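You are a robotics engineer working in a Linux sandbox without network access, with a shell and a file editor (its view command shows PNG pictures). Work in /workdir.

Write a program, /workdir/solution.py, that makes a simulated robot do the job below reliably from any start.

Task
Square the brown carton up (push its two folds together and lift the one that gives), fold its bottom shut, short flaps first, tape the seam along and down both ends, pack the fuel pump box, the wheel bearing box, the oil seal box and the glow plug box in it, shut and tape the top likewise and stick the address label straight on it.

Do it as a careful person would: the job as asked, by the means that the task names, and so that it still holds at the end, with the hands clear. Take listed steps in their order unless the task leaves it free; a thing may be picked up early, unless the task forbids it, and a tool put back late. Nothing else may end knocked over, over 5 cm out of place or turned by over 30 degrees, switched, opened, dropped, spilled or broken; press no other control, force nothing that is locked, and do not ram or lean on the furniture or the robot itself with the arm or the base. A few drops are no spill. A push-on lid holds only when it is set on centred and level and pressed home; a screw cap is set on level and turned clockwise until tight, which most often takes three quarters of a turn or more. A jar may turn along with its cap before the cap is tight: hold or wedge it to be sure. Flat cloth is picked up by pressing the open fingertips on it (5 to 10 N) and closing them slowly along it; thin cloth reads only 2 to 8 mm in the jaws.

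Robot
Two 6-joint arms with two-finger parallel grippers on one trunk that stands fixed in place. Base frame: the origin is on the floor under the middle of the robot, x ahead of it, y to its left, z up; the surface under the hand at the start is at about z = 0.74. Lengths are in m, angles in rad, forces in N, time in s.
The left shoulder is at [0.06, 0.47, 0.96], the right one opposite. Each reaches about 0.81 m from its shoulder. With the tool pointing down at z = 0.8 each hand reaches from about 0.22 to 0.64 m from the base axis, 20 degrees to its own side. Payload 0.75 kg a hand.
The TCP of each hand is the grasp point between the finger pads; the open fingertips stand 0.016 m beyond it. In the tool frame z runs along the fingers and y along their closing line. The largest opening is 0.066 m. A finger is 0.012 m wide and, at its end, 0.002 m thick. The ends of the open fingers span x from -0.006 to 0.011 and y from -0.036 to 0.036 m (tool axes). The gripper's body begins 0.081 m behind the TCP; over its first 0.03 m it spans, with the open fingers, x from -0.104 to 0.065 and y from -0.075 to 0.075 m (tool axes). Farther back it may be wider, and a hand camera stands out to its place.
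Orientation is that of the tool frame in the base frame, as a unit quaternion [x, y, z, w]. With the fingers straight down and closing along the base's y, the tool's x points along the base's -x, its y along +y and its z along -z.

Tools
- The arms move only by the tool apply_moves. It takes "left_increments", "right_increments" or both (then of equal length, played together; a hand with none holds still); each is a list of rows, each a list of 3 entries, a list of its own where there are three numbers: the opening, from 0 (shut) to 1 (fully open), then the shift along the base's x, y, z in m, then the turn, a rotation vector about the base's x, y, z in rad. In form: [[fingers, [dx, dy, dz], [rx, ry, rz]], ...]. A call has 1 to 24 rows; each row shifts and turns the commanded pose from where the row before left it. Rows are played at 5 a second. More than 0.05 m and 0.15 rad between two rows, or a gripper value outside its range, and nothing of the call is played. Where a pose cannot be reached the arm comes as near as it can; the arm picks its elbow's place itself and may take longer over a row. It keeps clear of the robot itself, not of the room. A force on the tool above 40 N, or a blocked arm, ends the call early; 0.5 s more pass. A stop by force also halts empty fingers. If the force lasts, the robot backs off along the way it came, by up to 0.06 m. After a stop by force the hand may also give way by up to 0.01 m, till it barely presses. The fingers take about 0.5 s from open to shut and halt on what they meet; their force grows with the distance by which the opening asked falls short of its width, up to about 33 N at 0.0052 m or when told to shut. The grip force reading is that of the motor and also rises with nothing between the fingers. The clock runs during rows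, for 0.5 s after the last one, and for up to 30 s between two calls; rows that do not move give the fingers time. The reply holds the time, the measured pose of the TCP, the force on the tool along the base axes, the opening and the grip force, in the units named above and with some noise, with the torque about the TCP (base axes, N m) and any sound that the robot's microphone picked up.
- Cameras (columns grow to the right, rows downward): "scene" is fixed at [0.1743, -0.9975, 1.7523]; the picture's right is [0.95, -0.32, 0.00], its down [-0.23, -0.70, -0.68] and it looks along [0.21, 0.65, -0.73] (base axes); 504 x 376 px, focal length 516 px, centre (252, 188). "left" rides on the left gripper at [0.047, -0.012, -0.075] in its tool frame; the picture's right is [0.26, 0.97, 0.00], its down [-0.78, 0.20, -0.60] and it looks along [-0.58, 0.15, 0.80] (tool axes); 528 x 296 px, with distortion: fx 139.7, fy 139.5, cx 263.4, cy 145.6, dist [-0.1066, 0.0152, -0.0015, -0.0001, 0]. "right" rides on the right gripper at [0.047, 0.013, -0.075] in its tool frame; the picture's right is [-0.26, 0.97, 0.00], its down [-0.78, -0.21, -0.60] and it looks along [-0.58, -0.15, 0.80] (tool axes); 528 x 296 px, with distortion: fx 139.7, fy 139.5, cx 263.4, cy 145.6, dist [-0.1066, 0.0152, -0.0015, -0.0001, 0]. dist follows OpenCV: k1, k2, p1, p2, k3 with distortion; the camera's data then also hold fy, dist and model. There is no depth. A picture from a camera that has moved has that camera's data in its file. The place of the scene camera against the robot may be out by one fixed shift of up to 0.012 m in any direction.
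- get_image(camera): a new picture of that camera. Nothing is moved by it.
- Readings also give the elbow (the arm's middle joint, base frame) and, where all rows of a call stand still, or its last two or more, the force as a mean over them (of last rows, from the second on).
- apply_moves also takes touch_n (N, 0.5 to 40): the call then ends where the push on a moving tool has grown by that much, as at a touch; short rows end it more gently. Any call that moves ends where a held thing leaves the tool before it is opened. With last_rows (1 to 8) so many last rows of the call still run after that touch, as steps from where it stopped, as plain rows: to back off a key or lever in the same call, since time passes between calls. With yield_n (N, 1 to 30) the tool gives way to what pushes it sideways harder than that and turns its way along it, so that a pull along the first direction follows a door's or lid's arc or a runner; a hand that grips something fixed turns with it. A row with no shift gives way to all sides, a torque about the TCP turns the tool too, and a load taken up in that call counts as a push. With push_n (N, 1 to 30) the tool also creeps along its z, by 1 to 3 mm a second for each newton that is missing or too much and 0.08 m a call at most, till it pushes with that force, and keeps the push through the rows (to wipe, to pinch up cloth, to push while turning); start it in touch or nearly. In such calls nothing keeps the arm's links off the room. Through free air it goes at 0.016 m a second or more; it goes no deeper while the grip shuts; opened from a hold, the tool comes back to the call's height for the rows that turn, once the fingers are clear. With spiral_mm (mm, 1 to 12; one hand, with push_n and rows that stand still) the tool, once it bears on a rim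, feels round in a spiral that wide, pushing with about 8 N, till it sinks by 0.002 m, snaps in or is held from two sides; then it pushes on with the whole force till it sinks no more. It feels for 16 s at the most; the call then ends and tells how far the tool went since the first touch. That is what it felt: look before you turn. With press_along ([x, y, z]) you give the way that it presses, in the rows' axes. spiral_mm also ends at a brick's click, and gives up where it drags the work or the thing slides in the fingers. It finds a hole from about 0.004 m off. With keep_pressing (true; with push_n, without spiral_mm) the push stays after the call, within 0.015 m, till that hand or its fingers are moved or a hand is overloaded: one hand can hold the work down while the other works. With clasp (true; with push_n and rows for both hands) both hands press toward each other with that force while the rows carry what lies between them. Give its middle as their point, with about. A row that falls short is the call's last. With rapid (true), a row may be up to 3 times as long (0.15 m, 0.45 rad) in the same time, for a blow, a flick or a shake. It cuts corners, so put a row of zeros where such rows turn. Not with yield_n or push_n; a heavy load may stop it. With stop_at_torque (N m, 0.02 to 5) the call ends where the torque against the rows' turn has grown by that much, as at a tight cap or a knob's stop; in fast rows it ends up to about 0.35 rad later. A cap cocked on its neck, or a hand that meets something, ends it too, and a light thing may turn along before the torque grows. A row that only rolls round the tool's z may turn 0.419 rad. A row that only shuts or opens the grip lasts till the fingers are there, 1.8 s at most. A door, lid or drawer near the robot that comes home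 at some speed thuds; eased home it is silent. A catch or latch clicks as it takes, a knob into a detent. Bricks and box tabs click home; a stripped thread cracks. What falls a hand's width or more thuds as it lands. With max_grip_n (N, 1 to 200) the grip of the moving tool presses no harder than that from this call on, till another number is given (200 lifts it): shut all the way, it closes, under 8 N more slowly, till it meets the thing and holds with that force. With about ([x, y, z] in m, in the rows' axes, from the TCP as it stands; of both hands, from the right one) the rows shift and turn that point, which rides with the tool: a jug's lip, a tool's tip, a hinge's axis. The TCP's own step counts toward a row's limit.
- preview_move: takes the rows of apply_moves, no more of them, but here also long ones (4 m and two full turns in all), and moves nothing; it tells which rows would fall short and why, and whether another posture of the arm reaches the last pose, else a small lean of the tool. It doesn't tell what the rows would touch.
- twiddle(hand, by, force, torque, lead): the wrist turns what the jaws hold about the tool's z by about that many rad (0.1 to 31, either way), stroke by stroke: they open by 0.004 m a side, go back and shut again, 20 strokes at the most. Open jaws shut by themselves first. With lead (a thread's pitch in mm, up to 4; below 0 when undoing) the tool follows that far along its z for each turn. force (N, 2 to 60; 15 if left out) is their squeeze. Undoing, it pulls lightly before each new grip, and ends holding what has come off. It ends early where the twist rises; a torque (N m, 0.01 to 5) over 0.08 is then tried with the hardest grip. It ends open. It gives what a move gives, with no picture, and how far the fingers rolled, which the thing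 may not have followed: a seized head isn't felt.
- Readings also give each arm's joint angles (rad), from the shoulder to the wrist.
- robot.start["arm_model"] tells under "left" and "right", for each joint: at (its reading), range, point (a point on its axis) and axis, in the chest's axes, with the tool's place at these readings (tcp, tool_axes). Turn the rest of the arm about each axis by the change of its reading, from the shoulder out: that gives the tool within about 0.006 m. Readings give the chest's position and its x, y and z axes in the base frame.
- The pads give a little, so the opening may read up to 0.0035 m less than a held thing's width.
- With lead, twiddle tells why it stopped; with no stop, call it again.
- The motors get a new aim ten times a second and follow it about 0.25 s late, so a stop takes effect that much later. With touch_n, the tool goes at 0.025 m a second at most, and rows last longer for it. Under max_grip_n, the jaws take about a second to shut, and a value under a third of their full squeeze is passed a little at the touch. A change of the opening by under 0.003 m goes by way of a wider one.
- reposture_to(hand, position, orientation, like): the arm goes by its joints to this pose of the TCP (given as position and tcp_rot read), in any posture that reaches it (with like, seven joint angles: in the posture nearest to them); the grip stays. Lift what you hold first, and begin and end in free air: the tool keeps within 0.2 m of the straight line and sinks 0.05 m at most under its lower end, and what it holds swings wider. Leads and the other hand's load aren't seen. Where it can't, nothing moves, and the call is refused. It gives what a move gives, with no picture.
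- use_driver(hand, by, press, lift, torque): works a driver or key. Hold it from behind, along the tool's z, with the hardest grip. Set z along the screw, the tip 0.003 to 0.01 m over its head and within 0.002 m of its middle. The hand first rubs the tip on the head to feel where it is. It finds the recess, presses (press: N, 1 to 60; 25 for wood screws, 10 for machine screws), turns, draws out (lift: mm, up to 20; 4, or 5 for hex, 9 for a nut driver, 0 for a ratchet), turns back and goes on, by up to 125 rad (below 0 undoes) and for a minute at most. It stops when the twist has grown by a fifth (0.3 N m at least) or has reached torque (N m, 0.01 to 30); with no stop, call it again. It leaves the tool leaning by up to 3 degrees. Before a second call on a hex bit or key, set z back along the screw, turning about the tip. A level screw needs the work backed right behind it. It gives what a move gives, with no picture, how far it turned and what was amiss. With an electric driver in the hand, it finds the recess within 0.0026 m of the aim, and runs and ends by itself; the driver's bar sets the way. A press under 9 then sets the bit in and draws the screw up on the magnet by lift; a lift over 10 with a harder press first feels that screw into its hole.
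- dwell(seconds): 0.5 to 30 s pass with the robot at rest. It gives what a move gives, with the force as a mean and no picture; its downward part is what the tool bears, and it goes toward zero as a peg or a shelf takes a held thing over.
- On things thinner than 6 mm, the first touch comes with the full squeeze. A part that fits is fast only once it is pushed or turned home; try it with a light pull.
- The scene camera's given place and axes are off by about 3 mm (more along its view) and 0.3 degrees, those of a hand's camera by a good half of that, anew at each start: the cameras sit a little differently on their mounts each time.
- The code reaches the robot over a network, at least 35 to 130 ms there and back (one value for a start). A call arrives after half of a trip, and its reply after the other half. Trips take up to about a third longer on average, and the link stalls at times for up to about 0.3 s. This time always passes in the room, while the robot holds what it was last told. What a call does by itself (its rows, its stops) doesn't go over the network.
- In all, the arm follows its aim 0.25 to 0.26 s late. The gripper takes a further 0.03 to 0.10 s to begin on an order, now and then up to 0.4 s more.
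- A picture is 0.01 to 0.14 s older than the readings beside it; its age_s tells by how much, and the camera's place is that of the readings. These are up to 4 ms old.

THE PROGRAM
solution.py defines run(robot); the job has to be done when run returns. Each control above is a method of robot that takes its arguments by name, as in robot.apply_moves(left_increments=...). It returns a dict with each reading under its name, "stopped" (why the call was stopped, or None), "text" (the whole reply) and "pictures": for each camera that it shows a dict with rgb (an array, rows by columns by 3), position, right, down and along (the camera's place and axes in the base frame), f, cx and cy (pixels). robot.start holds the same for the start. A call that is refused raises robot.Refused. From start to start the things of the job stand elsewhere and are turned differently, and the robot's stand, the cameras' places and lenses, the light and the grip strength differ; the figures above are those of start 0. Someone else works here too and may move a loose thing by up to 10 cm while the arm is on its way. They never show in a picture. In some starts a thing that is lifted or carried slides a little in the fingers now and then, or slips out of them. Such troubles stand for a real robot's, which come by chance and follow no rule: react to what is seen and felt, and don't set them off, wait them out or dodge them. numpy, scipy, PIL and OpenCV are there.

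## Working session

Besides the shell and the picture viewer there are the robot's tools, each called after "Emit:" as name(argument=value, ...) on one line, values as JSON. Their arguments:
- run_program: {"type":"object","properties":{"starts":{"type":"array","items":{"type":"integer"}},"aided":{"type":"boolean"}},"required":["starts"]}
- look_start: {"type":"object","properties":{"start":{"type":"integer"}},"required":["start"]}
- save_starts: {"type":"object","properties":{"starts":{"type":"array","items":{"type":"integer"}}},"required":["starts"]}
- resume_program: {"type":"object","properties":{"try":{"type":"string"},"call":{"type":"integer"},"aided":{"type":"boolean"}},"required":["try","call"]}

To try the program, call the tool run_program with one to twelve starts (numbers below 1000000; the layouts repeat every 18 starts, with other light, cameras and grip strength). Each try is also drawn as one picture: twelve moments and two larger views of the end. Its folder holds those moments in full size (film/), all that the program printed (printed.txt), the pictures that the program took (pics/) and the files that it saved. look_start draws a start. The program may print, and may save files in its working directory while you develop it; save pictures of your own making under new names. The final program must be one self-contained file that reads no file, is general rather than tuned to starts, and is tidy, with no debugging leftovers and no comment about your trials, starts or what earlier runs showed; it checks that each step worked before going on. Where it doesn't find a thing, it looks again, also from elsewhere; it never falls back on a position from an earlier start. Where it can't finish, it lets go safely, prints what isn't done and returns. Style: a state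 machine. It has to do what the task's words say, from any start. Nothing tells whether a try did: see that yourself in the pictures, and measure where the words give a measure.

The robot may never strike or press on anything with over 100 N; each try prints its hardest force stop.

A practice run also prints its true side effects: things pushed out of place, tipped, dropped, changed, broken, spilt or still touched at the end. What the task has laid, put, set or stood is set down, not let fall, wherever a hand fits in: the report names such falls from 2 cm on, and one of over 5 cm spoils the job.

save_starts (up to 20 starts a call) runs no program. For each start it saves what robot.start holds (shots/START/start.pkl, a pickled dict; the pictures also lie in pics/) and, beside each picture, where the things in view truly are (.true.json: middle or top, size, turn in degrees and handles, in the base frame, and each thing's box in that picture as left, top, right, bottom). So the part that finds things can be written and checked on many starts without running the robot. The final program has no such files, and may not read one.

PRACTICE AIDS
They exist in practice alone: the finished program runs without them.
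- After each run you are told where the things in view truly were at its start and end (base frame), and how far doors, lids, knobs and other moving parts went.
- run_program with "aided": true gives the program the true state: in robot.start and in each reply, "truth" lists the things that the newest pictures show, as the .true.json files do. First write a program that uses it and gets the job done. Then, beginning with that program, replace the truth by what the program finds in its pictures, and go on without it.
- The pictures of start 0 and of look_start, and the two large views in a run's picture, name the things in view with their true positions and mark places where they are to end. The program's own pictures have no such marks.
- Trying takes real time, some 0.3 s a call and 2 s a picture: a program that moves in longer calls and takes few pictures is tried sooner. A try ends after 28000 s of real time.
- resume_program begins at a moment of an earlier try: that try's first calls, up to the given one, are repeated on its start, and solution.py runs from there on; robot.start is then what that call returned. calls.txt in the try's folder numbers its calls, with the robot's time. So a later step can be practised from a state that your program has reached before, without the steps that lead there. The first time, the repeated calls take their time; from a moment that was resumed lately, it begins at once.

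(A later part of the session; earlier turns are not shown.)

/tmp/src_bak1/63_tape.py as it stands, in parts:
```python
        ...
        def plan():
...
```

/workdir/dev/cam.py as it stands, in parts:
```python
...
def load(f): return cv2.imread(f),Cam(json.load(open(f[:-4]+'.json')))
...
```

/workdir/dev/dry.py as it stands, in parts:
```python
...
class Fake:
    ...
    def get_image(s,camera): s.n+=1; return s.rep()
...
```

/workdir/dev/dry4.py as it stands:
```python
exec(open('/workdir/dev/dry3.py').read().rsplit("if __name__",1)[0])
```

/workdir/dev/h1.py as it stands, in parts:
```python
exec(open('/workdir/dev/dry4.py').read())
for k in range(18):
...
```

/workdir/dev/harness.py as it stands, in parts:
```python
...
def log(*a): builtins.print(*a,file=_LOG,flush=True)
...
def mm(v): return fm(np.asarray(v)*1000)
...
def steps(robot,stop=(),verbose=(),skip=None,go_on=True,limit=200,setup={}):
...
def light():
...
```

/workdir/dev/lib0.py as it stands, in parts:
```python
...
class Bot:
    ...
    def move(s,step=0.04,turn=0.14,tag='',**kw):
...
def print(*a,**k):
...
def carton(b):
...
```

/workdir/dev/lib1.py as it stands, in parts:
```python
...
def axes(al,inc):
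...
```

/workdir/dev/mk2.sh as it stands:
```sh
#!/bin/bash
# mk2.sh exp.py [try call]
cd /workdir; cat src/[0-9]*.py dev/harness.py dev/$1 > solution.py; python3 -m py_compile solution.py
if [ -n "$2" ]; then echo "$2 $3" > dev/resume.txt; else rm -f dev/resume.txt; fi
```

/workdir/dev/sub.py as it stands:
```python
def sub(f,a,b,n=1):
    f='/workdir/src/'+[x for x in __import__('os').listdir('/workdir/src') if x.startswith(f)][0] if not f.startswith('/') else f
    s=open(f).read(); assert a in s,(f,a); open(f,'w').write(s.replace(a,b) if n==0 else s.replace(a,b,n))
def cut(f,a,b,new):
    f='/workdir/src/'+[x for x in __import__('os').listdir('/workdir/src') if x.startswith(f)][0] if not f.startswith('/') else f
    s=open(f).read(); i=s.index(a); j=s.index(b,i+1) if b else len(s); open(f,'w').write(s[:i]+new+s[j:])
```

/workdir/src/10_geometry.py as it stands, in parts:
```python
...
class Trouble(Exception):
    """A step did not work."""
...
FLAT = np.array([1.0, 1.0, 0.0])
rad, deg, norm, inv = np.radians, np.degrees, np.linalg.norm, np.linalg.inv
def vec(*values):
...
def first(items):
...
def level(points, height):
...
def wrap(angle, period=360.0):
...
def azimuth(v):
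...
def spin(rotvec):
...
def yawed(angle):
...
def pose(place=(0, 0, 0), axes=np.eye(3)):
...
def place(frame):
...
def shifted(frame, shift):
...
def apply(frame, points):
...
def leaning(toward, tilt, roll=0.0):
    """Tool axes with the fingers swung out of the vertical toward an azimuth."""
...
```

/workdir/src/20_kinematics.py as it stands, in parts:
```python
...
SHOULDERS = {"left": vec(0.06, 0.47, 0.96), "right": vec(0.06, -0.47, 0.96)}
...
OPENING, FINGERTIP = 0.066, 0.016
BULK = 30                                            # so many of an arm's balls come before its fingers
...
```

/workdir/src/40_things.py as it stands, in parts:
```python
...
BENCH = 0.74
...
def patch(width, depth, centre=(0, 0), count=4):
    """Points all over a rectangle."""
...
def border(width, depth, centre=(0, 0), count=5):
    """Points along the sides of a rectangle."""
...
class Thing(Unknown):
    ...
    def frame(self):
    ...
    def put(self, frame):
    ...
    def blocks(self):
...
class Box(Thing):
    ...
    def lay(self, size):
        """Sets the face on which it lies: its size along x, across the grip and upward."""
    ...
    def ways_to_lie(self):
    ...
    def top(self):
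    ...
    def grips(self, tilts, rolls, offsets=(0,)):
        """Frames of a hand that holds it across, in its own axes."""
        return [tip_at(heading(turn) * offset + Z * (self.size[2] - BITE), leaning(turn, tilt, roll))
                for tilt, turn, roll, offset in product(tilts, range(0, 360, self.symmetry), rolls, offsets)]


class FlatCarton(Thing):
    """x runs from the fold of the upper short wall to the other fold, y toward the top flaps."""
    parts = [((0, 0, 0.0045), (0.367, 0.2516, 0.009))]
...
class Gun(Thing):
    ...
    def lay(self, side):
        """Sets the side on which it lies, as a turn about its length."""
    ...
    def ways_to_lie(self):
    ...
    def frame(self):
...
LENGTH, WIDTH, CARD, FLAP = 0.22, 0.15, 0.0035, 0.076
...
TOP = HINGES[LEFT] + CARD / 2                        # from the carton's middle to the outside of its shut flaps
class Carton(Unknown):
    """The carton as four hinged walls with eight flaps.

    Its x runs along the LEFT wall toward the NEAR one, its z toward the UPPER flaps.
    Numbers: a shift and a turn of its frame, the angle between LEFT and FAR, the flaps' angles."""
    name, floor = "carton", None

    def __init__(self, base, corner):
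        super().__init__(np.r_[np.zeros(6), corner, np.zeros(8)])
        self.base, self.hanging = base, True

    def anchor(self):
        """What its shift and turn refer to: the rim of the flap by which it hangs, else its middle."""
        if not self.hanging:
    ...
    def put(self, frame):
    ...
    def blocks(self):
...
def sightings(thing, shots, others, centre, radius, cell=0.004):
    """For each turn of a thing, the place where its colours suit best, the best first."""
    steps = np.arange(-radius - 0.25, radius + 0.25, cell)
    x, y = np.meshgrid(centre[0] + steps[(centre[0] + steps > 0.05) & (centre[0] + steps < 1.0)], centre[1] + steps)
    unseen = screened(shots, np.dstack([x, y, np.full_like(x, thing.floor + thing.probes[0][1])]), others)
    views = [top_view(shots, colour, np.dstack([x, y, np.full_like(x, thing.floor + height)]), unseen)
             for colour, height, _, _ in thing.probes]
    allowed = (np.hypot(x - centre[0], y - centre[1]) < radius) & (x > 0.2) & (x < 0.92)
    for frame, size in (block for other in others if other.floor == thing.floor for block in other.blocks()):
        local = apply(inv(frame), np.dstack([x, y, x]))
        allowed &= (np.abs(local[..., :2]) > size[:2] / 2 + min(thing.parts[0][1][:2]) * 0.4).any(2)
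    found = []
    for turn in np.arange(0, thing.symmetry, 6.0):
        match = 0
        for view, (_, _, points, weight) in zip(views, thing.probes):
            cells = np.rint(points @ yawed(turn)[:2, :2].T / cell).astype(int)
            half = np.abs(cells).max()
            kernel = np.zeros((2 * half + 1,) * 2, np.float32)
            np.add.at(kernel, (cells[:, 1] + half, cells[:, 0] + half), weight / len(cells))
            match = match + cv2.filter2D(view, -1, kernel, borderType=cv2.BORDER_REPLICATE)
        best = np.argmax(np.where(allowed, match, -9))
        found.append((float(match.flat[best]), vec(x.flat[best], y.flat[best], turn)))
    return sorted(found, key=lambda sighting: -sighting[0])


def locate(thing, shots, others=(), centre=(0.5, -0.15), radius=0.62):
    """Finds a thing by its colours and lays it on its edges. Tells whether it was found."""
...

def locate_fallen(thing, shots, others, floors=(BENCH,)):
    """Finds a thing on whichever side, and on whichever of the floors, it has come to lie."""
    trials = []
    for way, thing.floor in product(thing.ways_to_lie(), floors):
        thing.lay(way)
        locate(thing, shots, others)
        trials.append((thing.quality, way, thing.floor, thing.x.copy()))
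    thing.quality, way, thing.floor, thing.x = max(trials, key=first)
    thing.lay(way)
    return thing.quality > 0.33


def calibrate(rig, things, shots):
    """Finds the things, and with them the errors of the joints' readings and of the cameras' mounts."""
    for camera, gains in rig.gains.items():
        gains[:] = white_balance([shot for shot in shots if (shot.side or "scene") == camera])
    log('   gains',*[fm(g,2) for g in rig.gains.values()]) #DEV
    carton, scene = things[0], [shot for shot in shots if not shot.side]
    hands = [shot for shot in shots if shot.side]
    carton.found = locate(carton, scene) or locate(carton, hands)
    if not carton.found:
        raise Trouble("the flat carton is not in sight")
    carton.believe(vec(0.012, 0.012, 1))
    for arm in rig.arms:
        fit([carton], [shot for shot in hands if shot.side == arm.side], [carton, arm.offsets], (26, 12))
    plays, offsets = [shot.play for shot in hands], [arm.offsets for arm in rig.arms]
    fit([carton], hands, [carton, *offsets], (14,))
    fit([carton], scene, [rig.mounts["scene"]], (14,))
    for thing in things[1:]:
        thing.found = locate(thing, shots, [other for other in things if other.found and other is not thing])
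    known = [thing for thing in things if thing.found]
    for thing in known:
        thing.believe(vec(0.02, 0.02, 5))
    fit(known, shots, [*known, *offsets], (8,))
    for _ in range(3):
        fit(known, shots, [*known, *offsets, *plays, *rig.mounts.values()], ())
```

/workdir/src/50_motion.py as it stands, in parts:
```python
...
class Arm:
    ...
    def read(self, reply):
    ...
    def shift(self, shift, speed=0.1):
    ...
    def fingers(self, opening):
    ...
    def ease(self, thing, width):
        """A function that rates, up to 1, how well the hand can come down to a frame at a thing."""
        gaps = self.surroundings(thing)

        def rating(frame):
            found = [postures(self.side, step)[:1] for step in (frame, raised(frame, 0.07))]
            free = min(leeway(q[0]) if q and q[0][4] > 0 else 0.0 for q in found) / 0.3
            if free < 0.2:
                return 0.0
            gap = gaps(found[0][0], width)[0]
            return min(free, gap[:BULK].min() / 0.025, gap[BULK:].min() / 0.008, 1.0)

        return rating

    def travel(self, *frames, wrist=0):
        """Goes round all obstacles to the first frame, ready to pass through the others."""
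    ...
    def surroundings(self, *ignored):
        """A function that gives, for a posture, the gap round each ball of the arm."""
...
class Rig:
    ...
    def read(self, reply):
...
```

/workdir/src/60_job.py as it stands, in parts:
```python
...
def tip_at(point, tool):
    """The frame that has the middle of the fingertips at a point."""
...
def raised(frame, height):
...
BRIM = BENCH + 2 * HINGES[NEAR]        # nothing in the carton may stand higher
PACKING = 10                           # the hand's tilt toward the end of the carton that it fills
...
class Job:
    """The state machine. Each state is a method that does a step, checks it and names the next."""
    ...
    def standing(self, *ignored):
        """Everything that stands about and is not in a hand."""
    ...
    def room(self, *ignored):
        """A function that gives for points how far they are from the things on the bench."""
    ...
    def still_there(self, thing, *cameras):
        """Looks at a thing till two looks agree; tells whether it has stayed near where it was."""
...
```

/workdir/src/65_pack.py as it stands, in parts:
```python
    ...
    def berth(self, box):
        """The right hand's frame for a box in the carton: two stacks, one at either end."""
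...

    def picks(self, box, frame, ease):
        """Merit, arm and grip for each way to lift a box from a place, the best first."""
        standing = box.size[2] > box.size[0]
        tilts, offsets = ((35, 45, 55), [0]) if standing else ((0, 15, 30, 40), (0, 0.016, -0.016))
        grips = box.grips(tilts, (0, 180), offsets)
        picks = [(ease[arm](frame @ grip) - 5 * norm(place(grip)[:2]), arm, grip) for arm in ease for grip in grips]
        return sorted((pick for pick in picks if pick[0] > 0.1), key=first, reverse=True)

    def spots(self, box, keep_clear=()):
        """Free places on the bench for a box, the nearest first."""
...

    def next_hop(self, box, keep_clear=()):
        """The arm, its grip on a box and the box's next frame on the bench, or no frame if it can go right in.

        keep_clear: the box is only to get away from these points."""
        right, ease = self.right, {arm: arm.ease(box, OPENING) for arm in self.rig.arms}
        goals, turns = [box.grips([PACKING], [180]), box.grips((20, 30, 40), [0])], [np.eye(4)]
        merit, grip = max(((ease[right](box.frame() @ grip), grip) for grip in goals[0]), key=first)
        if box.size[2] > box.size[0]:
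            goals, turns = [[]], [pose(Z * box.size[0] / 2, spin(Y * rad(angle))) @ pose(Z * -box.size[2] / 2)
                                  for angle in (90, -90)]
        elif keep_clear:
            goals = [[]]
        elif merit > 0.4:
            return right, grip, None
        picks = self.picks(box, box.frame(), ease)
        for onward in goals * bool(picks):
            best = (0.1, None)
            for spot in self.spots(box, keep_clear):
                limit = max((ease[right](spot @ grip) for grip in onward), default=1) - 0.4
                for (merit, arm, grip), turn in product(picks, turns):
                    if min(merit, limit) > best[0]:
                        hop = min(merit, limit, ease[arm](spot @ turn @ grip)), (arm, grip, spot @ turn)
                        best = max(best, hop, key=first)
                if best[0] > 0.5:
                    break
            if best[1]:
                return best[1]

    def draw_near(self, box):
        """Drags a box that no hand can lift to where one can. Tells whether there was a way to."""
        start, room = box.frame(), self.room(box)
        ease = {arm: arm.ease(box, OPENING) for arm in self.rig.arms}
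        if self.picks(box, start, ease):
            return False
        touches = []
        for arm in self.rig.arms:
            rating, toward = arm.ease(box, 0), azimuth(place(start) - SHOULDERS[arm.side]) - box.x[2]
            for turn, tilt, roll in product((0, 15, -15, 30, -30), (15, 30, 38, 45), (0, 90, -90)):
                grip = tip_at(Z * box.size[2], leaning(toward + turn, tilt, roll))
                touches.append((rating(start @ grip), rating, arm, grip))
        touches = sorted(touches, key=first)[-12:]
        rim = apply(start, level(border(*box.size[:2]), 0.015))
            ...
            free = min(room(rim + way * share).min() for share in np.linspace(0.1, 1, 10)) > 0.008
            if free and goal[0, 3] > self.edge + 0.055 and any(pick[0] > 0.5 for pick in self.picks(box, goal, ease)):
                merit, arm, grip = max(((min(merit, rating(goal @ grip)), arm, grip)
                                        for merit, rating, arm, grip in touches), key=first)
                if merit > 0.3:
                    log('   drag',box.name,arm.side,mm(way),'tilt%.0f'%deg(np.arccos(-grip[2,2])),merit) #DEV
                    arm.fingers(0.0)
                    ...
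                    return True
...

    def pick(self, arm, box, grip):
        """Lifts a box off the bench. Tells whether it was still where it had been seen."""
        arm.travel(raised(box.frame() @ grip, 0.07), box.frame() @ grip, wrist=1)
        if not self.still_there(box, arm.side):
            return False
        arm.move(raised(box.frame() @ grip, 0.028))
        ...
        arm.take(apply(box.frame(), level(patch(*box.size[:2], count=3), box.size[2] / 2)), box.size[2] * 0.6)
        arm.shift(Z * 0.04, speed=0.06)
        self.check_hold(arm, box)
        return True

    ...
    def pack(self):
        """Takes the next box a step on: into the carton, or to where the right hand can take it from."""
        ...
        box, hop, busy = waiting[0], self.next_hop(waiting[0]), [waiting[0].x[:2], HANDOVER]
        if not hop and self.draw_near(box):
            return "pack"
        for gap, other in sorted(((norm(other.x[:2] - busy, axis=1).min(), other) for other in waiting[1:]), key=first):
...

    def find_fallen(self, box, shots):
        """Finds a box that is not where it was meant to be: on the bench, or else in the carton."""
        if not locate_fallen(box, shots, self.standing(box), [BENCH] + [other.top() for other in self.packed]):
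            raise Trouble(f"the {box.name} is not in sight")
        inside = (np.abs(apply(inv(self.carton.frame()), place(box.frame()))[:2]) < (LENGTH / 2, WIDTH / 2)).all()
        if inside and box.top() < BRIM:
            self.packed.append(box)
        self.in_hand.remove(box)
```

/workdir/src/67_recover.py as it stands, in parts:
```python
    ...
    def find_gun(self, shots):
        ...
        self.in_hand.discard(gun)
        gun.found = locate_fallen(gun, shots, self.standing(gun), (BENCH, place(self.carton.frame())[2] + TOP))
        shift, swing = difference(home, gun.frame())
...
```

View /workdir/start0/pics/000_scene.png

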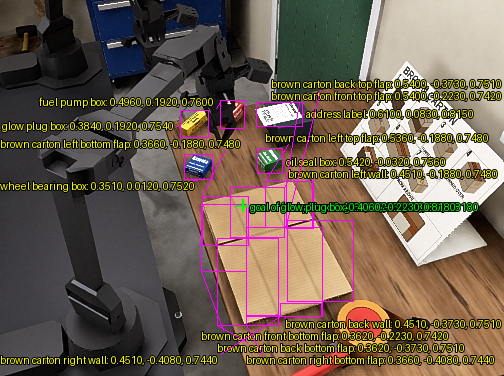

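```bash
cd /workdir; cp -r src keep/src_fix1; python3 - <<'E'
exec(open('/workdir/dev/sub.py').read())
cut('65','    def picks(self, box, frame, ease):','    def spots(','''    def inside(self, box):
        return (np.abs(apply(inv(self.carton.frame()), place(box.frame()))[:2]) < (LENGTH / 2, WIDTH / 2)).all()

    def picks(self, box, frame, grips, ease):
        """Merit, arm and grip for each way to lift a box from a place, the best first."""
        heights = (0, 0.06, 0.12) if self.inside(box) else (0,)
        picks = [(min(ease[arm](raised(frame @ grip, height)) for height in heights) - 5 * norm(place(grip)[:2]),
                  arm, grip) for arm in ease for grip in grips]
        return sorted((pick for pick in picks if pick[0] > 0.1), key=first, reverse=True)

''')
cut('65','    def next_hop(','    def draw_near(','''    def next_hop(self, box, keep_clear=()):
        """The arm, its grip on a box and the box's next frame on the bench, or no frame if it can go right in.

        keep_clear: the box is only to get away from these points."""
        right, ease = self.right, {arm: arm.ease(box, OPENING) for arm in self.rig.arms}
        lifting, packing, level_turn = box.lifting_grips(), box.grips([PACKING], [180]), [np.eye(4)]
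        if box.size[2] > box.size[0]:
            toppling = box.grips((35, 45, 55), (0, 180))
            turns = [pose(Z * box.size[0] / 2, spin(Y * rad(angle))) @ pose(Z * -box.size[2] / 2) for angle in (90, -90)]
            ways = [(toppling, turns, []), (lifting, level_turn, toppling)]
        elif keep_clear:
            ways = [(lifting, level_turn, [])]
        else:
            for merit, arm, grip in self.picks(box, box.frame(), packing, {right: ease[right]}):
                if merit > 0.4:
                    return arm, grip, None
            ways = [(lifting, level_turn, packing), (lifting, level_turn, box.grips((20, 30, 40), [0]))]
        for grips, turns, onward in ways:
            best, picks = (0.1, None), self.picks(box, box.frame(), grips, ease)
            for spot in self.spots(box, keep_clear) if picks else ():
                limit = max((ease[right](spot @ grip) for grip in onward), default=1) - 0.4
                for (merit, arm, grip), turn in product(picks, turns):
                    if min(merit, limit) > best[0]:
                        hop = min(merit, limit, ease[arm](spot @ turn @ grip)), (arm, grip, spot @ turn)
                        best = max(best, hop, key=first)
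                if best[0] > min(0.5, picks[0][0] - 0.01):
                    break
            if best[1]:
                return best[1]

''')
sub('65','''        if self.picks(box, start, ease):
            return False''','''        if self.picks(box, start, box.lifting_grips(), ease):
            return False''')
sub('65','''            if free and goal[0, 3] > self.edge + 0.055 and any(pick[0] > 0.5 for pick in self.picks(box, goal, ease)):
''','''            picks = self.picks(box, goal, box.lifting_grips(), ease) if free and goal[0, 3] > self.edge + 0.055 else []
            if picks and picks[0][0] > 0.5:
''')
sub('40','''                for tilt, turn, roll, offset in product(tilts, range(0, 360, self.symmetry), rolls, offsets)]
''','''                for tilt, turn, roll, offset in product(tilts, range(0, 360, self.symmetry), rolls, offsets)]

    def lifting_grips(self):
        return self.grips((0, 15, 30, 40), (0, 180), (0, 0.016, -0.016) if self.size[0] > 0.05 else [0])
''')
E
cat > dev/h2.py <<'E'
exec(open('/workdir/dev/dry4.py').read())
j=load(1,'pack'); c=j.carton; print(c.flaps, mm(place(c.frame())))
ease=None
for bi in (0,1,3):
  b=j.boxes[bi]; j.packed=[]; b.floor=BENCH+2*CARD
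  ease={a:a.ease(b,OPENING) for a in j.rig.arms}
  print(b.name)
  for y in np.arange(-0.045,0.046,0.015):
    row=''
    for yaw in (0,15,30,45,60,90,120,150):
        for x in np.arange(-0.075,0.076,0.025):
            f=pose(apply(c.frame(),(x,y,0))*FLAT,yawed(azimuth(c.frame()[:3,0])+yaw)); b.put(f)
            rim=apply(inv(c.frame())@b.frame(),level(border(*b.size[:2]),0))
            if (np.abs(rim[:,:2])>(0.11,0.075)).any(): row+=' '; continue
            p=j.picks(b,b.frame(),b.lifting_grips(),ease)
            row+=str(min(9,int(p[0][0]*10))) if p else '.'
        row+='|'
    print(row)
  b.x=vec(0.4,0.2,0); b.floor=BENCH
E
time python3 dev/h2.py
```

```text
[[-18.   0. -23.   0.]
 [ 90.  90.  90.  90.]] (388,-202,792)
fuel pump box
 ..... |       |       |       |       |       |       |       |
 ..... | ..... | ..... |       |       |.......|       | ..... |
 ..... | ..... | ..... | .33.. | ..... |.......| ..... | ..... |
 ..... | ..... | .2.2. | .221. | ..... |.......| ..... | .2.2. |
 ..... | ..... | ..111 | ..33. | ...1. |.......| .11.. | 111.. |
 ..... | ..... | ..... |       |       |.......|       | ..... |
 ..... |       |       |       |       |       |       |       |
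wheel bearing box
.......|       |       |       |       |.......|       |       |
.......|.......| ..33. | .111. | .33.. |.......| ..33. | .33.. |
.......|.......| ..... | .111. | ..... |.......| ..... | ..... |
.......|.......| ..... | ..... | ..... |.......| ..... | ..... |
.......|.......| ..... | .111. | ..... |.......| ..... | ..... |
.......|.......| .33.. | .111. | ..... |.......| .33.. | ..... |
...1...|       |       |       |       |...1...|       |       |
glow plug box
 ..... | ..... |       |       |       |       |       |       |
 ..... | ..... | ..... | .11.. |       |       |       | ..... |
 ..... | ..... | ..... | .22.. | ..... |.......| ..... | ..... |
 ..... | ..... | ..... | ..... | ..... |.......| ..... | ..... |
 ..... | ..... | ..... | ..11. | ..... |.......| ..... | ..... |
 ..... | ..... | ..... | ..11. |       |       |       | ..... |
 ..... | ..... |       |       |       |       |       |       |
real	1m26.833s
user	1m26.948s
sys	0m0.052s
```

```bash
cd /workdir; grep -E "^===|hop|packed" runs/098_start50/log.txt | sed -n 12,36p | cut -c1-110; sed -n '/^ *5[0-9][0-9]\b/p' runs/098_start50/calls.txt | head -5 | cut -c1-200; head -3 runs/098_start50/calls.txt | cut -c1-200
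```

```text
=== check_tape at call 303 t=408 cpu=32
=== turn_over at call 312 t=432 cpu=34
=== spread at call 352 t=480 cpu=36
=== pack at call 383 t=520 cpu=38
   hop fuel pump box left tilt15 (323,10,740)
=== pack at call 415 t=566 cpu=40
   hop fuel pump box right tilt10 False
   packed fuel pump box (1,-2,-0) 0.54 (55,0,-45)
=== pack at call 456 t=619 cpu=42
   hop wheel bearing box left tilt0 (323,10,740)
=== pack at call 481 t=648 cpu=43
   hop wheel bearing box right tilt10 False
   packed wheel bearing box (1,-2,-1) 0.56 (51,3,-5)
=== pack at call 522 t=699 cpu=46
   hop oil seal box left tilt30 (346,41,740)
=== pack at call 553 t=733 cpu=47
   hop oil seal box right tilt10 False
   packed oil seal box (2,-3,-0) 0.54 (-49,-3,-45)
=== pack at call 589 t=778 cpu=51
   hop glow plug box left tilt0 (346,41,740)
=== pack at call 609 t=806 cpu=52
   hop glow plug box right tilt10 False
   packed glow plug box (2,-4,-0) 0.58 (-54,-0,-13)
=== pack at call 650 t=856 cpu=56
=== fold_short at call 650 t=856 cpu=56
500 669.7 s apply_moves
501 670.9 s apply_moves
502 672.3 s apply_moves
503 674.5 s apply_moves
504 678.7 s apply_moves
1 0.8 s reposture_to
2 3.6 s apply_moves
3 3.7 s get_image
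```

```bash
cd /workdir; python3 - <<'E'
exec(open('/workdir/dev/sub.py').read())
sub('50','''        """A function that rates, up to 1, how well the hand can come down to a frame at a thing."""
        gaps = self.surroundings(thing)

        def rating(frame):''','''        """A function that rates, up to 1, how well the hand can come down to a frame at a thing.

        slack: how far what is round the hand's body may give way."""
        gaps = self.surroundings(thing)

        def rating(frame, slack=0.0):''')
sub('50','return min(free, gap[:BULK].min() / 0.025,','return min(free, (gap[:BULK].min() + slack) / 0.025,')
cut('65','        heights = (0, 0.06, 0.12) if','        return sorted((pick','''        heights, slack = ((0, 0.06, 0.12), 0.025) if self.inside(box) else ([0], 0.0)
        picks = [(min(ease[arm](raised(frame @ grip, height), slack) for height in heights) - 5 * norm(place(grip)[:2]),
                  arm, grip) for arm in ease for grip in grips]
''')
cut('65','    def pick(self, arm, box, grip):','        if not self.still_there(box, arm.side):','''    def pick(self, arm, box, grip):
        """Lifts a box. Tells whether it was still where it had been seen."""
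        depth = 0.12 if self.inside(box) else 0.0
        arm.travel(raised(box.frame() @ grip, depth + 0.07), box.frame() @ grip, wrist=1)
''')
sub('65','arm.shift(Z * 0.04, speed=0.06)\n        self.check_hold','arm.shift(Z * (depth * 1.25 + 0.04), speed=0.06)\n        self.check_hold')
sub('65','''        if not hop and self.draw_near(box):
''','''        self.visits[box.name] += self.inside(box)
        if self.inside(box) and box.top() < BRIM and (not hop or self.visits[box.name] > 4):
            print(f"The {box.name} stays in the carton as it has fallen")
            self.packed.append(box)
            return "pack"
        if not hop and self.draw_near(box):
''')
cut('65','    def find_fallen(',None,'''    def find_fallen(self, box, shots):
        """Finds a box that is not where it was meant to be: on the bench, or else in the carton."""
        if not locate_fallen(box, shots, self.standing(box), [BENCH] + [other.top() for other in self.packed]):
            raise Trouble(f"the {box.name} is not in sight")
        box.floor = max(box.floor, BENCH + 2 * CARD) if self.inside(box) else BENCH
        self.in_hand.remove(box)

''')
E
sed -i 's/for bi in (0,1,3)/for bi in (0,2)/; s/for yaw in (0,15,30,45,60,90,120,150)/for yaw in (0,10,20,45,90,160)/; s/np.arange(-0.045,0.046,0.015)/np.arange(-0.03,0.031,0.01)/; s/b.lifting_grips()/b.lifting_grips()+b.grips([10],[180])/' dev/h2.py; time python3 dev/h2.py
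```

```text
[[-18.   0. -23.   0.]
 [ 90.  90.  90.  90.]] (388,-202,792)
fuel pump box
 ..... | ..... | ..... |       |..886..| ..... |
 ..... | ..... | 66... | 9997. |..888..| ...66 |
 ..... | 441.. | 55541 | 89994 |..777..| .5555 |
 66666 | 57675 | 69796 | 79995 |..666..| 69896 |
 ..... | ..144 | 14555 | 48998 |..764..| 5555. |
 ..... | ..... | ...66 | .7999 |..765..| 66... |
 ..... | ..... | ..... |       |..865..| ..... |
oil seal box
..876..|..699..|..6995.| 88999 |..876..|.4666..|
..777..|..777..|556992.| 99999 |..777..|.299655|
..666..|44666..|457771.| 79998 |..666..|..77754|
4455544|3455543|.58785.| 69996 |4455544|1588851|
..754..|..99744|.199754| 79997 |..754..|45555..|
..764..|..777..|.299655| 99999 |..764..|555551.|
..764..|..987..|.5996..| 99868 |..764..|..666..|
real	1m38.784s
user	1m38.821s
sys	0m0.069s
```

```bash
cd /workdir; cat >> dev/harness.py <<'E'
def droppings(plan):
    """plan: box name -> list of (height, dx, dy) over its berth from which it is let fall, one for each try to stow it"""
    stow=Job.stow
    def stow2(s,box,grip):
        if not plan.get(box.name): return stow(s,box,grip)
        h,dx,dy=plan[box.name].pop(0); a=s.right; b=shifted(s.berth(box),axes(s.carton.frame())@vec(dx,dy,0))
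        a.travel(raised(b,max(h,0.19)),*([b] if h<0.19 else [])); a.move(raised(b,h)); a.fingers(0.95); a.fingers(0.0)
        SPY.get_image(camera='right'); t=SPY.fresh.get(box.name)
        log('   INJECTED',box.name,h,dx,dy,t and (mm(apply(inv(s.carton.frame()),t['centre'])),'yaw %.0f'%wrap(t['yaw']-azimuth(s.carton.frame()[:3,0]),180),'tilt',t.get('tilt')))
        raise Trouble('injected slip')
    Job.stow=stow2
E
cat > dev/x8.py <<'E'
def run(robot):
    light(); droppings({'fuel pump box':[(0.19,0,0),(0.07,0,0)],'wheel bearing box':[(0.19,0,0),(0.07,0,0)],'oil seal box':[(0.19,0,0)],'glow plug box':[(0.19,0,0)]}); steps(robot,stop=('fold_short',))
E
dev/mk2.sh x8.py 098_start50 415
```

```text
(no output)
```

Emit:
resume_program(try="098_start50", call=415, aided=true)

```text
start 50: the program ran to its end; ended at 1186 s after 472 calls; force stops 0; side effects: sp bearing was dropped, not set down; sp pump was dropped, not set down; sp seals was dropped, not set down; sp plug was dropped, not set down; fuel pump box was let fall 18 cm into its place; wheel bearing box was let fall 17 cm into its place; picture: runs/104_start50/film.png
truly, at the start (base frame, m): brown carton middle [0.349, -0.112, 0.742], turned -74.0 degrees; fuel pump box middle [0.413, 0.239, 0.76], turned -115.0 degrees; brown carton inside top [0.306, -0.124, 0.818], turned -74.0 degrees; wheel bearing box middle [0.344, 0.093, 0.752], turned -66.0 degrees; oil seal box middle [0.446, 0.082, 0.756], turned 154.0 degrees; glow plug box middle [0.298, 0.206, 0.754], turned 70.0 degrees; address label middle [0.553, 0.129, 0.815], turned -65.0 degrees; brown carton left wall middle [0.339, -0.078, 0.748], turned to 2.0 degrees (shut 90.0, open 0.0); brown carton left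 bottom flap middle [0.258, -0.101, 0.748], turned to 0.0 degrees (shut 90.0, open 0.0); brown carton front bottom flap middle [0.263, -0.136, 0.742], turned to 0.0 degrees (shut 90.0, open 0.0); brown carton back wall middle [0.389, -0.256, 0.751], turned to 178.0 degrees (shut 90.0, open 0.0); brown carton back bottom flap middle [0.304, -0.28, 0.751], turned to 0.0 degrees (shut 90.0, open 0.0); brown carton left top flap middle [0.421, -0.055, 0.748], turned to 0.0 degrees (shut 90.0, open 0.0); brown carton front top flap middle [0.435, -0.088, 0.742], turned to 0.0 degrees (shut 90.0, open 0.0); brown carton back top flap middle [0.475, -0.232, 0.751], turned to 0.0 degrees (shut 90.0, open 0.0); label feeder middle [0.576, 0.139, 0.777], turned -65.0 degrees
truly, at the end (base frame, m): brown carton middle [0.418, -0.123, 0.792], turned -28.0 degrees; fuel pump box middle [0.342, -0.164, 0.767], turned 152.0 degrees; wheel bearing box middle [0.344, -0.172, 0.799], turned 151.0 degrees; oil seal box middle [0.428, -0.218, 0.763], turned 151.0 degrees; glow plug box middle [0.43, -0.215, 0.793], turned -28.0 degrees; address label middle [0.553, 0.129, 0.815], turned -65.0 degrees; brown carton right top flap middle [0.483, -0.245, 0.877], turned to 0.6 degrees (shut 90.0, open 0.0); brown carton front top flap middle [0.423, -0.114, 0.88], turned to -16.5 degrees (shut 90.0, open 0.0); brown carton back top flap middle [0.344, -0.275, 0.878], turned to -23.4 degrees (shut 90.0, open 0.0); brown carton left top flap middle [0.285, -0.14, 0.877], turned to -0.7 degrees (shut 90.0, open 0.0); brown carton right wall middle [0.483, -0.245, 0.792], turned to 87.4 degrees (shut 90.0, open 0.0); brown carton back wall middle [0.351, -0.262, 0.792], turned to 92.6 degrees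 (shut 90.0, open 0.0); brown carton right bottom flap middle [0.448, -0.229, 0.745], turned to 89.7 degrees (shut 90.0, open 0.0); brown carton back bottom flap middle [0.369, -0.228, 0.742], turned to 90.0 degrees (shut 90.0, open 0.0); brown carton front bottom flap middle [0.4, -0.157, 0.742], turned to 90.0 degrees (shut 90.0, open 0.0); brown carton left wall middle [0.285, -0.14, 0.792], turned to 87.4 degrees (shut 90.0, open 0.0)
truly, parts that move: brown carton left wall turns from 90 (shut) to 0 (open) degrees: 2 at the start, 2 to 135 on the way, 87.4 at the end; brown carton left bottom flap turns from 90 (shut) to 0 (open) degrees: 0 at the start, 0 to 117.3 on the way, 89.7 at the end; brown carton front bottom flap turns from 90 (shut) to 0 (open) degrees: 0 at the start, -4.6 to 90.4 on the way, 90 at the end; brown carton back wall turns from 90 (shut) to 0 (open) degrees: 178 at the start, 45 to 178 on the way, 92.6 at the end; brown carton back bottom flap turns from 90 (shut) to 0 (open) degrees: 0 at the start, -20.1 to 90.3 on the way, 90 at the end; brown carton left top flap turns from 90 (shut) to 0 (open) degrees: 0 at the start, -0.9 to 0 on the way, -0.7 at the end; brown carton front top flap turns from 90 (shut) to 0 (open) degrees: 0 at the start, -34.3 to 1.9 on the way, -16.5 at the end; brown carton back top flap turns from 90 (shut) to 0 (open) degrees: 0 at the start, -45.7 to 5.4 on the way, -23.4 at the end
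pack: injected slip
pack: injected slip
pack: injected slip
The wheel bearing box stays in the carton as it has fallen
pack: injected slip
pack: injected slip
```

```bash
cd /workdir; grep -vE "follow|TRUTH|^ #|carton \[|wide" runs/104_start50/log.txt | cut -c1-170 | head -90
```

```text
   hop fuel pump box right tilt10 False
  again #420 fuel pump box moved 4 q0.45 at(318,12)150 err(3,-3,-0)
  again #421 fuel pump box moved 0 q0.46 at(318,12)150 err(3,-3,-0)
  again #425 fuel pump box moved 1 q0.46 at(317,12)150 err(2,-3,-0)
   straddle the fuel pump box 0 1.0
      NOTE #442 heard: thud
   INJECTED fuel pump box 0.19 0 0 ('(56,1,-25)', 'yaw 1', 'tilt', 0)
TROUBLE pack injected slip
=== recover at call 447 t=610 cpu=5
   FALLEN fuel pump box True 0.50 (85,52,40) (336,-170,740) 151 TRUE [0.335, -0.169, 0.767] 152.0 tilt 0
=== pack at call 476 t=644 cpu=16
   hop fuel pump box right tilt10 False
  again #478 fuel pump box moved 3 q0.55 at(337,-172)151 err(2,-3,-1)
  again #479 fuel pump box moved 0 q0.54 at(337,-172)151 err(2,-3,-1)
  again #483 fuel pump box moved 1 q0.48 at(338,-172)151 err(3,-3,-1)
   straddle the fuel pump box 0 1.1
   INJECTED fuel pump box 0.07 0 0 ('(54,-0,-25)', 'yaw 0', 'tilt', 0)
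TROUBLE pack injected slip
=== recover at call 500 t=680 cpu=18
   FALLEN fuel pump box True 0.39 (85,52,40) (342,-171,740) 152 TRUE [0.338, -0.169, 0.767] 152.0 tilt 0
=== pack at call 529 t=715 cpu=29
   hop fuel pump box right tilt10 False
  again #531 fuel pump box moved 2 q0.53 at(340,-172)152 err(2,-3,-0)
  again #532 fuel pump box moved 0 q0.53 at(340,-172)152 err(2,-3,-0)
  again #538 fuel pump box moved 1 q0.50 at(341,-172)151 err(3,-3,-1)
   straddle the fuel pump box 0 1.7
   packed fuel pump box (1,-2,-0) 0.55 (52,-5,-45)
=== pack at call 567 t=765 cpu=32
   hop wheel bearing box left tilt0 (323,10,740)
  again #570 wheel bearing box moved 1 q0.56 at(348,92)24 err(4,-1,0)
  again #576 wheel bearing box moved 0 q0.56 at(348,92)24 err(4,-1,-0)
   straddle the wheel bearing box 0 -0.3
  again #591 wheel bearing box moved 2 q0.53 at(322,10)60 err(5,-3,-1)
=== pack at call 591 t=794 cpu=34
   hop wheel bearing box right tilt10 False
  again #596 wheel bearing box moved 2 q0.56 at(320,10)60 err(3,-3,-1)
  again #597 wheel bearing box moved 0 q0.56 at(320,10)60 err(3,-3,-1)
  again #599 wheel bearing box moved 0 q0.54 at(319,10)60 err(2,-3,-1)
   straddle the wheel bearing box 0 -0.7
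      NOTE #608 heard: thud
   INJECTED wheel bearing box 0.19 0 0 ('(48,0,7)', 'yaw -0', 'tilt', 0)
TROUBLE pack injected slip
=== recover at call 613 t=828 cpu=37
   FALLEN wheel bearing box True 0.49 (24,56,56) (347,-167,740) 63 TRUE [0.344, -0.172, 0.799] 151.0 tilt 0
=== pack at call 642 t=863 cpu=48
=== pack at call 642 t=863 cpu=48
   hop oil seal box left tilt15 (346,41,740)
  again #644 oil seal box moved 3 q0.62 at(452,81)-27 err(6,-1,-1)
  again #645 oil seal box moved 0 q0.62 at(451,81)-27 err(5,-1,-1)
  again #650 oil seal box moved 0 q0.62 at(452,81)-27 err(6,-1,-1)
   straddle the oil seal box 0 -3.4
  again #671 oil seal box moved 1 q0.62 at(346,43)30 err(4,-2,-0)
=== pack at call 671 t=903 cpu=50
   hop oil seal box right tilt10 False
  again #675 oil seal box moved 2 q0.57 at(345,41)30 err(3,-4,-0)
  again #676 oil seal box moved 0 q0.58 at(345,41)30 err(3,-4,-0)
  again #682 oil seal box moved 1 q0.57 at(344,41)30 err(2,-4,0)
   straddle the oil seal box 0 3.2
      NOTE #698 heard: thud
   INJECTED oil seal box 0.19 0 0 ('(-51,-1,-29)', 'yaw -0', 'tilt', 0)
TROUBLE pack injected slip
=== recover at call 703 t=943 cpu=53
   FALLEN oil seal box True 0.47 (52,52,32) (436,-222,740) 62 TRUE [0.43, -0.218, 0.763] 151.0 tilt 0
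=== pack at call 732 t=978 cpu=65
   hop oil seal box right tilt10 False
  again #734 oil seal box moved 5 q0.53 at(432,-221)61 err(2,-3,0)
  again #735 oil seal box moved 0 q0.53 at(432,-221)61 err(2,-3,-0)
  again #740 oil seal box moved 1 q0.56 at(430,-221)61 err(0,-3,-0)
   straddle the oil seal box 0 -0.4
   packed oil seal box (2,-3,-1) 0.53 (-52,2,-45)
=== pack at call 764 t=1026 cpu=68
   hop glow plug box left tilt0 (346,41,740)
  again #767 glow plug box moved 1 q0.62 at(303,203)70 err(5,-3,-0)
  again #772 glow plug box moved 0 q0.64 at(303,203)70 err(5,-3,-0)
   straddle the glow plug box 0 -1.5
  again #789 glow plug box moved 1 q0.68 at(344,40)30 err(4,-2,-0)
=== pack at call 789 t=1059 cpu=70
   hop glow plug box right tilt10 False
  again #793 glow plug box moved 2 q0.63 at(343,39)30 err(3,-3,-0)
  again #794 glow plug box moved 0 q0.64 at(343,39)30 err(3,-3,-0)
  again #800 glow plug box moved 0 q0.61 at(343,38)30 err(3,-4,-0)
   straddle the glow plug box 0 -1.5
      NOTE #817 heard: thud
   INJECTED glow plug box 0.19 0 0 ('(-48,-2,1)', 'yaw 1', 'tilt', 0)
TROUBLE pack injected slip
=== recover at call 822 t=1098 cpu=73
   FALLEN glow plug box True 0.63 (95,28,28) (429,-218,779) 151 TRUE [0.429, -0.216, 0.793] -28.0 tilt 0
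=== pack at call 851 t=1135 cpu=84
   hop glow plug box right tilt10 False
  again #853 glow plug box moved 1 q0.55 at(430,-220)151 err(1,-4,-1)
```

```bash
cd /workdir; grep -n "\.floor" src/*.py | grep -v "self.floor\|thing.floor" | cut -c1-150; python3 - <<'E'
exec(open('/workdir/dev/sub.py').read())
sub('40','name, floor = "carton", None','name, floor = "carton", np.inf')
sub('40','''    for frame, size in (block for other in others if other.floor == thing.floor for block in other.blocks()):
''','''    neighbours = [other for other in others if abs(other.floor - thing.floor) < 0.01]
    for frame, size in (block for other in neighbours for block in other.blocks()):
''')
cut('40','def locate_fallen(','def calibrate(','''def locate_fallen(thing, shots, others, tops):
    """Finds a thing on whichever side it has come to lie, on the bench or on a top (its middle and its radius)."""
    trials = []
    for way, (middle, radius) in product(thing.ways_to_lie(), [(vec(0.5, -0.15, BENCH), 0.62), *tops]):
        thing.lay(way)
        thing.floor = middle[2]
        locate(thing, shots, others, middle, radius)
        trials.append((thing.quality * (norm(thing.x[:2] - middle[:2]) < radius), way, thing.floor, thing.x.copy()))
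    thing.quality, way, thing.floor, thing.x = max(trials, key=first)
    thing.lay(way)
    return thing.quality > 0.33


''')
cut('65','        if not locate_fallen(box','        self.in_hand.remove(box)\n\n','''        tops = [(vec(*other.x[:2], other.top()), 0.05) for other in self.packed]
        if not locate_fallen(box, shots, self.standing(box), tops):
            raise Trouble(f"the {box.name} is not in sight")
        if self.inside(box):
            box.floor = max(box.floor, BENCH + 2 * CARD)
''')
sub('67','(BENCH, place(self.carton.frame())[2] + TOP))','[(place(self.carton.frame()) + Z * TOP, 0.12)])')
E
tail -14 src/65_pack.py
cat > dev/h3.py <<'E'
"""fuzz: a box lands anywhere along the way, on any side"""
exec(open('/workdir/dev/dry4.py').read())
rng=np.random.default_rng(int(sys.argv[1]))
for n in range(int(sys.argv[2])):
    k=rng.integers(18); j=load(k,'pack'); b=j.boxes[0]; bi=rng.integers(4)
    for o in j.boxes[:bi]:
        g=o.grips([PACKING],[180])[0]; f=j.berth(o)@inv(g); o.put(f); o.floor=f[2,3]; j.packed.append(o)
    b=j.boxes[bi]; ways=b.ways_to_lie(); way=ways[rng.integers(len(ways))]; x0=b.x.copy(); b.lay(way); room=j.room(b)
    while True:
        t=rng.random(); c=x0[:2]*t+(1-t)*vec(0.34,0.0) if rng.random()<0.6 else vec(0.34,0)*t+(1-t)*vec(0.52,-0.25)
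        b.x=vec(*(c+rng.normal(size=2)*0.045),rng.uniform(0,b.symmetry))
        if b.x[0]>j.edge+0.015 and not j.inside(b) and room(apply(b.frame(),level(np.vstack([patch(*b.size[:2]),border(*b.size[:2])]),0.015))).min()>0.001: break
    tag=f'{k} {b.name[:5]} {mm(way)} {mm(b.x[:2])}{b.x[2]:.0f}'; t0=time.process_time(); res='LOOP'
    for i in range(8):
        try: j.pack()
        except Trouble as e: res='FAIL '+str(e)[:50]; break
        if b in j.packed: res='ok'; break
    print(tag,res,St.hops,'%.0fs'%(time.process_time()-t0),'near',St.th[1],'%.0f'%(St.th[0]*1000),flush=True)
E
(timeout 560 python3 dev/h3.py 1 60 > /tmp/f1.txt 2>&1 & timeout 560 python3 dev/h3.py 2 60 > /tmp/f2.txt 2>&1; wait); cat /tmp/f1.txt /tmp/f2.txt | grep -c " ok "; cat /tmp/f1.txt /tmp/f2.txt | grep -v " ok " | cut -c1-170
```

```text
src/30_vision.py:178:        edge, at = np.nonzero((np.diff(np.floor(run), axis=1, prepend=0) > 0) & shot.shows(local, pixels))
src/63_tape.py:139:        self.gun.floor = BENCH
src/65_pack.py:125:        box.floor = floor
src/65_pack.py:184:        box.floor = max(box.floor, BENCH + 2 * CARD) if self.inside(box) else BENCH
src/66_label.py:92:        label.floor = place(carton.frame())[2] + TOP
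            self.in_hand.add(box)
            raise Trouble(f"the {box.name} is not seen in its place in the carton")
        log('   packed',box.name,terr(box),'%.2f'%box.quality,mm(apply(inv(self.carton.frame()),place(box.frame())))) #DEV
        self.packed.append(box)

    def find_fallen(self, box, shots):
        """Finds a box that is not where it was meant to be: on the bench, or else in the carton."""
        tops = [(vec(*other.x[:2], other.top()), 0.05) for other in self.packed]
        if not locate_fallen(box, shots, self.standing(box), tops):
            raise Trouble(f"the {box.name} is not in sight")
        if self.inside(box):
            box.floor = max(box.floor, BENCH + 2 * CARD)
        self.in_hand.remove(box)

116
8 fuel  (40,52,85) (479,-115)36 FAIL no way to bring the fuel pump box to the carton  bear:l15 3s near addr 7
7 fuel  (85,52,40) (552,-180)128 FAIL no way to bring the fuel pump box to the carton  bear:l0 plug:l30 seal:l0 5s near addr 4
6 wheel (56,56,24) (510,-116)32 FAIL no way to bring the wheel bearing box to the carto  seal:l15 6s near addr 24
10 wheel (56,56,24) (558,-141)37 FAIL no way to bring the wheel bearing box to the carto  seal:l15 plug:l0 9s near addr 18
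```

```bash
cd /workdir; grep -hE "hop" runs/098_start16/log.txt runs/098_start2/log.txt runs/098_start21/log.txt| cut -c1-100; cat /tmp/f1.txt /tmp/f2.txt | awk '{print $NF, $(NF-1)}' | sort -n | head -12 | tr '\n' ';'; cat /tmp/f1.txt /tmp/f2.txt | grep -oE " [0-9]+s " | sort -n | tail -3 | tr '\n' ' '
```

```text
   hop fuel pump box left tilt15 (346,10,740)
   hop fuel pump box right tilt10 False
   hop wheel bearing box right tilt15 (551,-304,740)
   hop wheel bearing box right tilt10 False
   hop wheel bearing box right tilt10 False
   hop oil seal box right tilt40 (609,-273,740)
   hop oil seal box right tilt10 False
   hop glow plug box left tilt0 (357,41,740)
   hop glow plug box right tilt10 False
   hop fuel pump box left tilt15 (437,41,740)
   hop fuel pump box right tilt15 (574,-273,740)
   hop fuel pump box right tilt10 False
   hop wheel bearing box right tilt15 (597,-304,740)
   hop wheel bearing box right tilt10 False
   hop oil seal box right tilt30 (609,-273,740)
   hop oil seal box right tilt30 (609,-273,740)
   hop oil seal box left tilt30 (357,41,740)
   hop oil seal box right tilt10 False
   hop glow plug box left tilt0 (346,41,740)
   hop glow plug box right tilt10 False
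   hop glow plug box right tilt10 False
   hop fuel pump box left tilt15 (346,10,740)
   hop fuel pump box left tilt15 (346,10,740)
   hop fuel pump box right tilt10 False
   hop wheel bearing box right tilt15 (597,-304,740)
   hop wheel bearing box right tilt10 False
   hop oil seal box left tilt30 (357,41,740)
   hop oil seal box right tilt10 False
   hop glow plug box left tilt0 (346,41,740)
   hop glow plug box right tilt10 False
-27 addr;-27 addr;-23 addr;-21 oil;-19 glow;-17 oil;-11 addr;-10 addr;-10 oil;-3 addr;-3 glow;-3 glow; 19s   21s   25s  
```

```bash
cd /workdir; cat /tmp/f1.txt /tmp/f2.txt | awk '$NF<-5' | cut -c1-170
```

```text
16 fuel  (40,52,85) (514,180)173 ok  pump:l55 pump:l40 pump:r15 pump:r10 16s near addr -27
13 fuel  (40,52,85) (461,-75)35 ok  DRAG pump:l45 pump:r15 pump:l45 pump:r15 pump:r10 11s near oil  -10
7 fuel  (85,40,52) (503,169)3 ok  pump:l0 pump:r10 8s near addr -23
9 fuel  (85,40,52) (457,170)76 ok  DRAG pump:l38 pump:l40 pump:r30 pump:r10 8s near addr -11
8 fuel  (40,52,85) (413,311)162 ok  pump:l55 pump:l15 pump:r10 7s near oil  -17
9 fuel  (40,52,85) (476,25)124 ok  pump:l55 pump:r40 pump:r10 10s near addr -27
8 fuel  (40,52,85) (424,256)23 ok  pump:l45 pump:l15 pump:r10 6s near oil  -21
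9 fuel  (40,52,85) (354,152)159 ok  pump:l55 pump:r40 pump:r10 14s near glow -19
7 fuel  (85,52,40) (515,168)44 ok  pump:l30 pump:r10 6s near addr -10
```

```bash
cd /workdir; cat > dev/h4.py <<'E'
exec(open('/workdir/dev/dry4.py').read())
for k,bi,way,x in [(8,0,(40,52,85),(479,-115,36)),(7,0,(85,52,40),(552,-180,128)),(6,1,(56,56,24),(510,-116,32)),(10,1,(56,56,24),(558,-141,37))]:
    j=load(k,'pack'); b=j.boxes[bi]; b.lay(tuple(np.array(way)/1000)); b.x=vec(x[0]/1000,x[1]/1000,x[2]); start=b.frame()
    print(k,mm(apply(inv(j.carton.frame()),place(start))))
    for slack in (0,0.012,0.025):
      out=''
      for arm in j.rig.arms:
        rating, toward = arm.ease(b, 0), azimuth(place(start) - SHOULDERS[arm.side]) - b.x[2]
        r=[(rating(start@tip_at(Z*b.size[2],leaning(toward+turn,tilt,roll)),slack),turn,tilt,roll) for turn,tilt,roll in product(range(-90,91,15),(0,8,15,23,30,38,45,55),(0,90,-90,180))]
        e=arm.ease(b,OPENING); p=max(e(start@g,slack) for g in b.lifting_grips())
        out+=f' {arm.side} touch {fm(max(r),2)} pick {p:.2f}'
      print('  ',slack,out)
E
python3 dev/h4.py
```

```text
8 (-35,-122,-52)
   0  left touch (0.57,-15.00,55.00,-90.00) pick 0.00 right touch (0.00,90.00,15.00,-90.00) pick 0.00
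   0.012  left touch (0.84,-15.00,55.00,180.00) pick 0.00 right touch (0.27,-90.00,30.00,90.00) pick 0.00
   0.025  left touch (0.84,-15.00,55.00,180.00) pick 0.00 right touch (0.47,-90.00,30.00,90.00) pick 0.00
7 (-131,-102,-52)
   0  left touch (0.00,90.00,55.00,180.00) pick 0.00 right touch (0.51,75.00,55.00,90.00) pick 0.00
   0.012  left touch (0.00,90.00,55.00,180.00) pick 0.00 right touch (0.73,75.00,45.00,90.00) pick 0.37
   0.025  left touch (0.00,90.00,55.00,180.00) pick 0.00 right touch (0.84,75.00,38.00,180.00) pick 0.44
6 (-46,-126,-52)
   0  left touch (0.23,0.00,55.00,-90.00) pick 0.00 right touch (0.00,90.00,55.00,180.00) pick 0.00
   0.012  left touch (0.26,0.00,55.00,0.00) pick 0.00 right touch (0.00,90.00,55.00,180.00) pick 0.00
   0.025  left touch (0.26,0.00,55.00,0.00) pick 0.00 right touch (0.37,-75.00,55.00,90.00) pick 0.31
10 (-114,-154,-52)
   0  left touch (0.00,90.00,55.00,180.00) pick 0.00 right touch (0.33,-75.00,38.00,-90.00) pick 0.00
   0.012  left touch (0.00,90.00,55.00,180.00) pick 0.00 right touch (0.46,-75.00,23.00,-90.00) pick 0.18
   0.025  left touch (0.00,90.00,55.00,180.00) pick 0.00 right touch (0.77,-15.00,8.00,0.00) pick 0.70
```

```bash
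cd /workdir; python3 - <<'E'
exec(open('/workdir/dev/sub.py').read())
sub('65','''            for turn, tilt, roll in product((0, 15, -15, 30, -30), (15, 30, 38, 45), (0, 90, -90)):
                grip = tip_at(Z * box.size[2], leaning(toward + turn, tilt, roll))
                touches.append((rating(start @ grip), rating, arm, grip))
''','''            for turn, tilt, roll in product(range(-75, 76, 15), (15, 30, 38, 45, 55), (0, 90, -90)):
                grip = tip_at(Z * box.size[2], leaning(toward + turn, tilt, roll))
                touches.append((rating(start @ grip) * (1 - abs(turn) / 300 - abs(tilt - 30) / 100), rating, arm, grip))
''')
sub('65','if merit > 0.3:\n                    log','if merit > 0.15:\n                    log')
E
sed -n '/def draw_near/,/return False$/p' src/65_pack.py | head -5
cat > dev/h4.py <<'E'
exec(open('/workdir/dev/dry4.py').read())
for k,bi,way,x in [(8,0,(40,52,85),(479,-115,36)),(7,0,(85,52,40),(552,-180,128)),(6,1,(56,56,24),(510,-116,32)),(10,1,(56,56,24),(558,-141,37)),(10,0,(40,52,85),(599,-84,10)),(10,0,(40,52,85),(599,-84,60)),(10,0,(40,52,85),(599,-84,120))]:
    j=load(k,'pack'); b=j.boxes[bi]
    for o in j.boxes[:bi]:
        g=o.grips([PACKING],[180])[0]; f=j.berth(o)@inv(g); o.put(f); o.floor=f[2,3]; j.packed.append(o)
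    b.lay(tuple(np.array(way)/1000)); b.x=vec(x[0]/1000,x[1]/1000,x[2]); t0=time.process_time(); res='LOOP'
    for i in range(8):
        try: j.pack()
        except Trouble as e: res='FAIL '+str(e)[:50]; break
        if b in j.packed: res='ok'; break
    print(k,x,res,St.hops,'%.0fs'%(time.process_time()-t0),'near',St.th[1],'%.0f'%(St.th[0]*1000),flush=True)
E
python3 dev/h4.py
```

```text
    def draw_near(self, box):
        """Drags a box that no hand can lift to where one can. Tells whether there was a way to."""
        start, room = box.frame(), self.room(box)
        ease = {arm: arm.ease(box, OPENING) for arm in self.rig.arms}
        if self.picks(box, start, box.lifting_grips(), ease):
8 (479, -115, 36) LOOP  DRAG pump:l55 pump:r30 pump:r30 pump:r30 pump:r30 pump:r30 pump:r30 pump:r30 46s near addr 33
7 (552, -180, 128) FAIL no way to bring the fuel pump box to the carton  bear:l0 plug:l30 seal:l0 6s near addr 4
6 (510, -116, 32) ok  seal:l15 DRAG bear:l55 bear:r15 bear:r10 11s near addr 24
10 (558, -141, 37) ok  DRAG bear:r38 bear:l30 bear:r10 9s near oil  7
10 (599, -84, 10) ok  pump:r30 pump:r45 pump:r40 pump:r10 8s near addr -9
10 (599, -84, 60) ok  pump:r30 pump:r45 pump:r40 pump:r10 4s near addr -9
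10 (599, -84, 120) ok  DRAG pump:r30 pump:l55 pump:l0 pump:r40 pump:r10 19s near oil  -17
```

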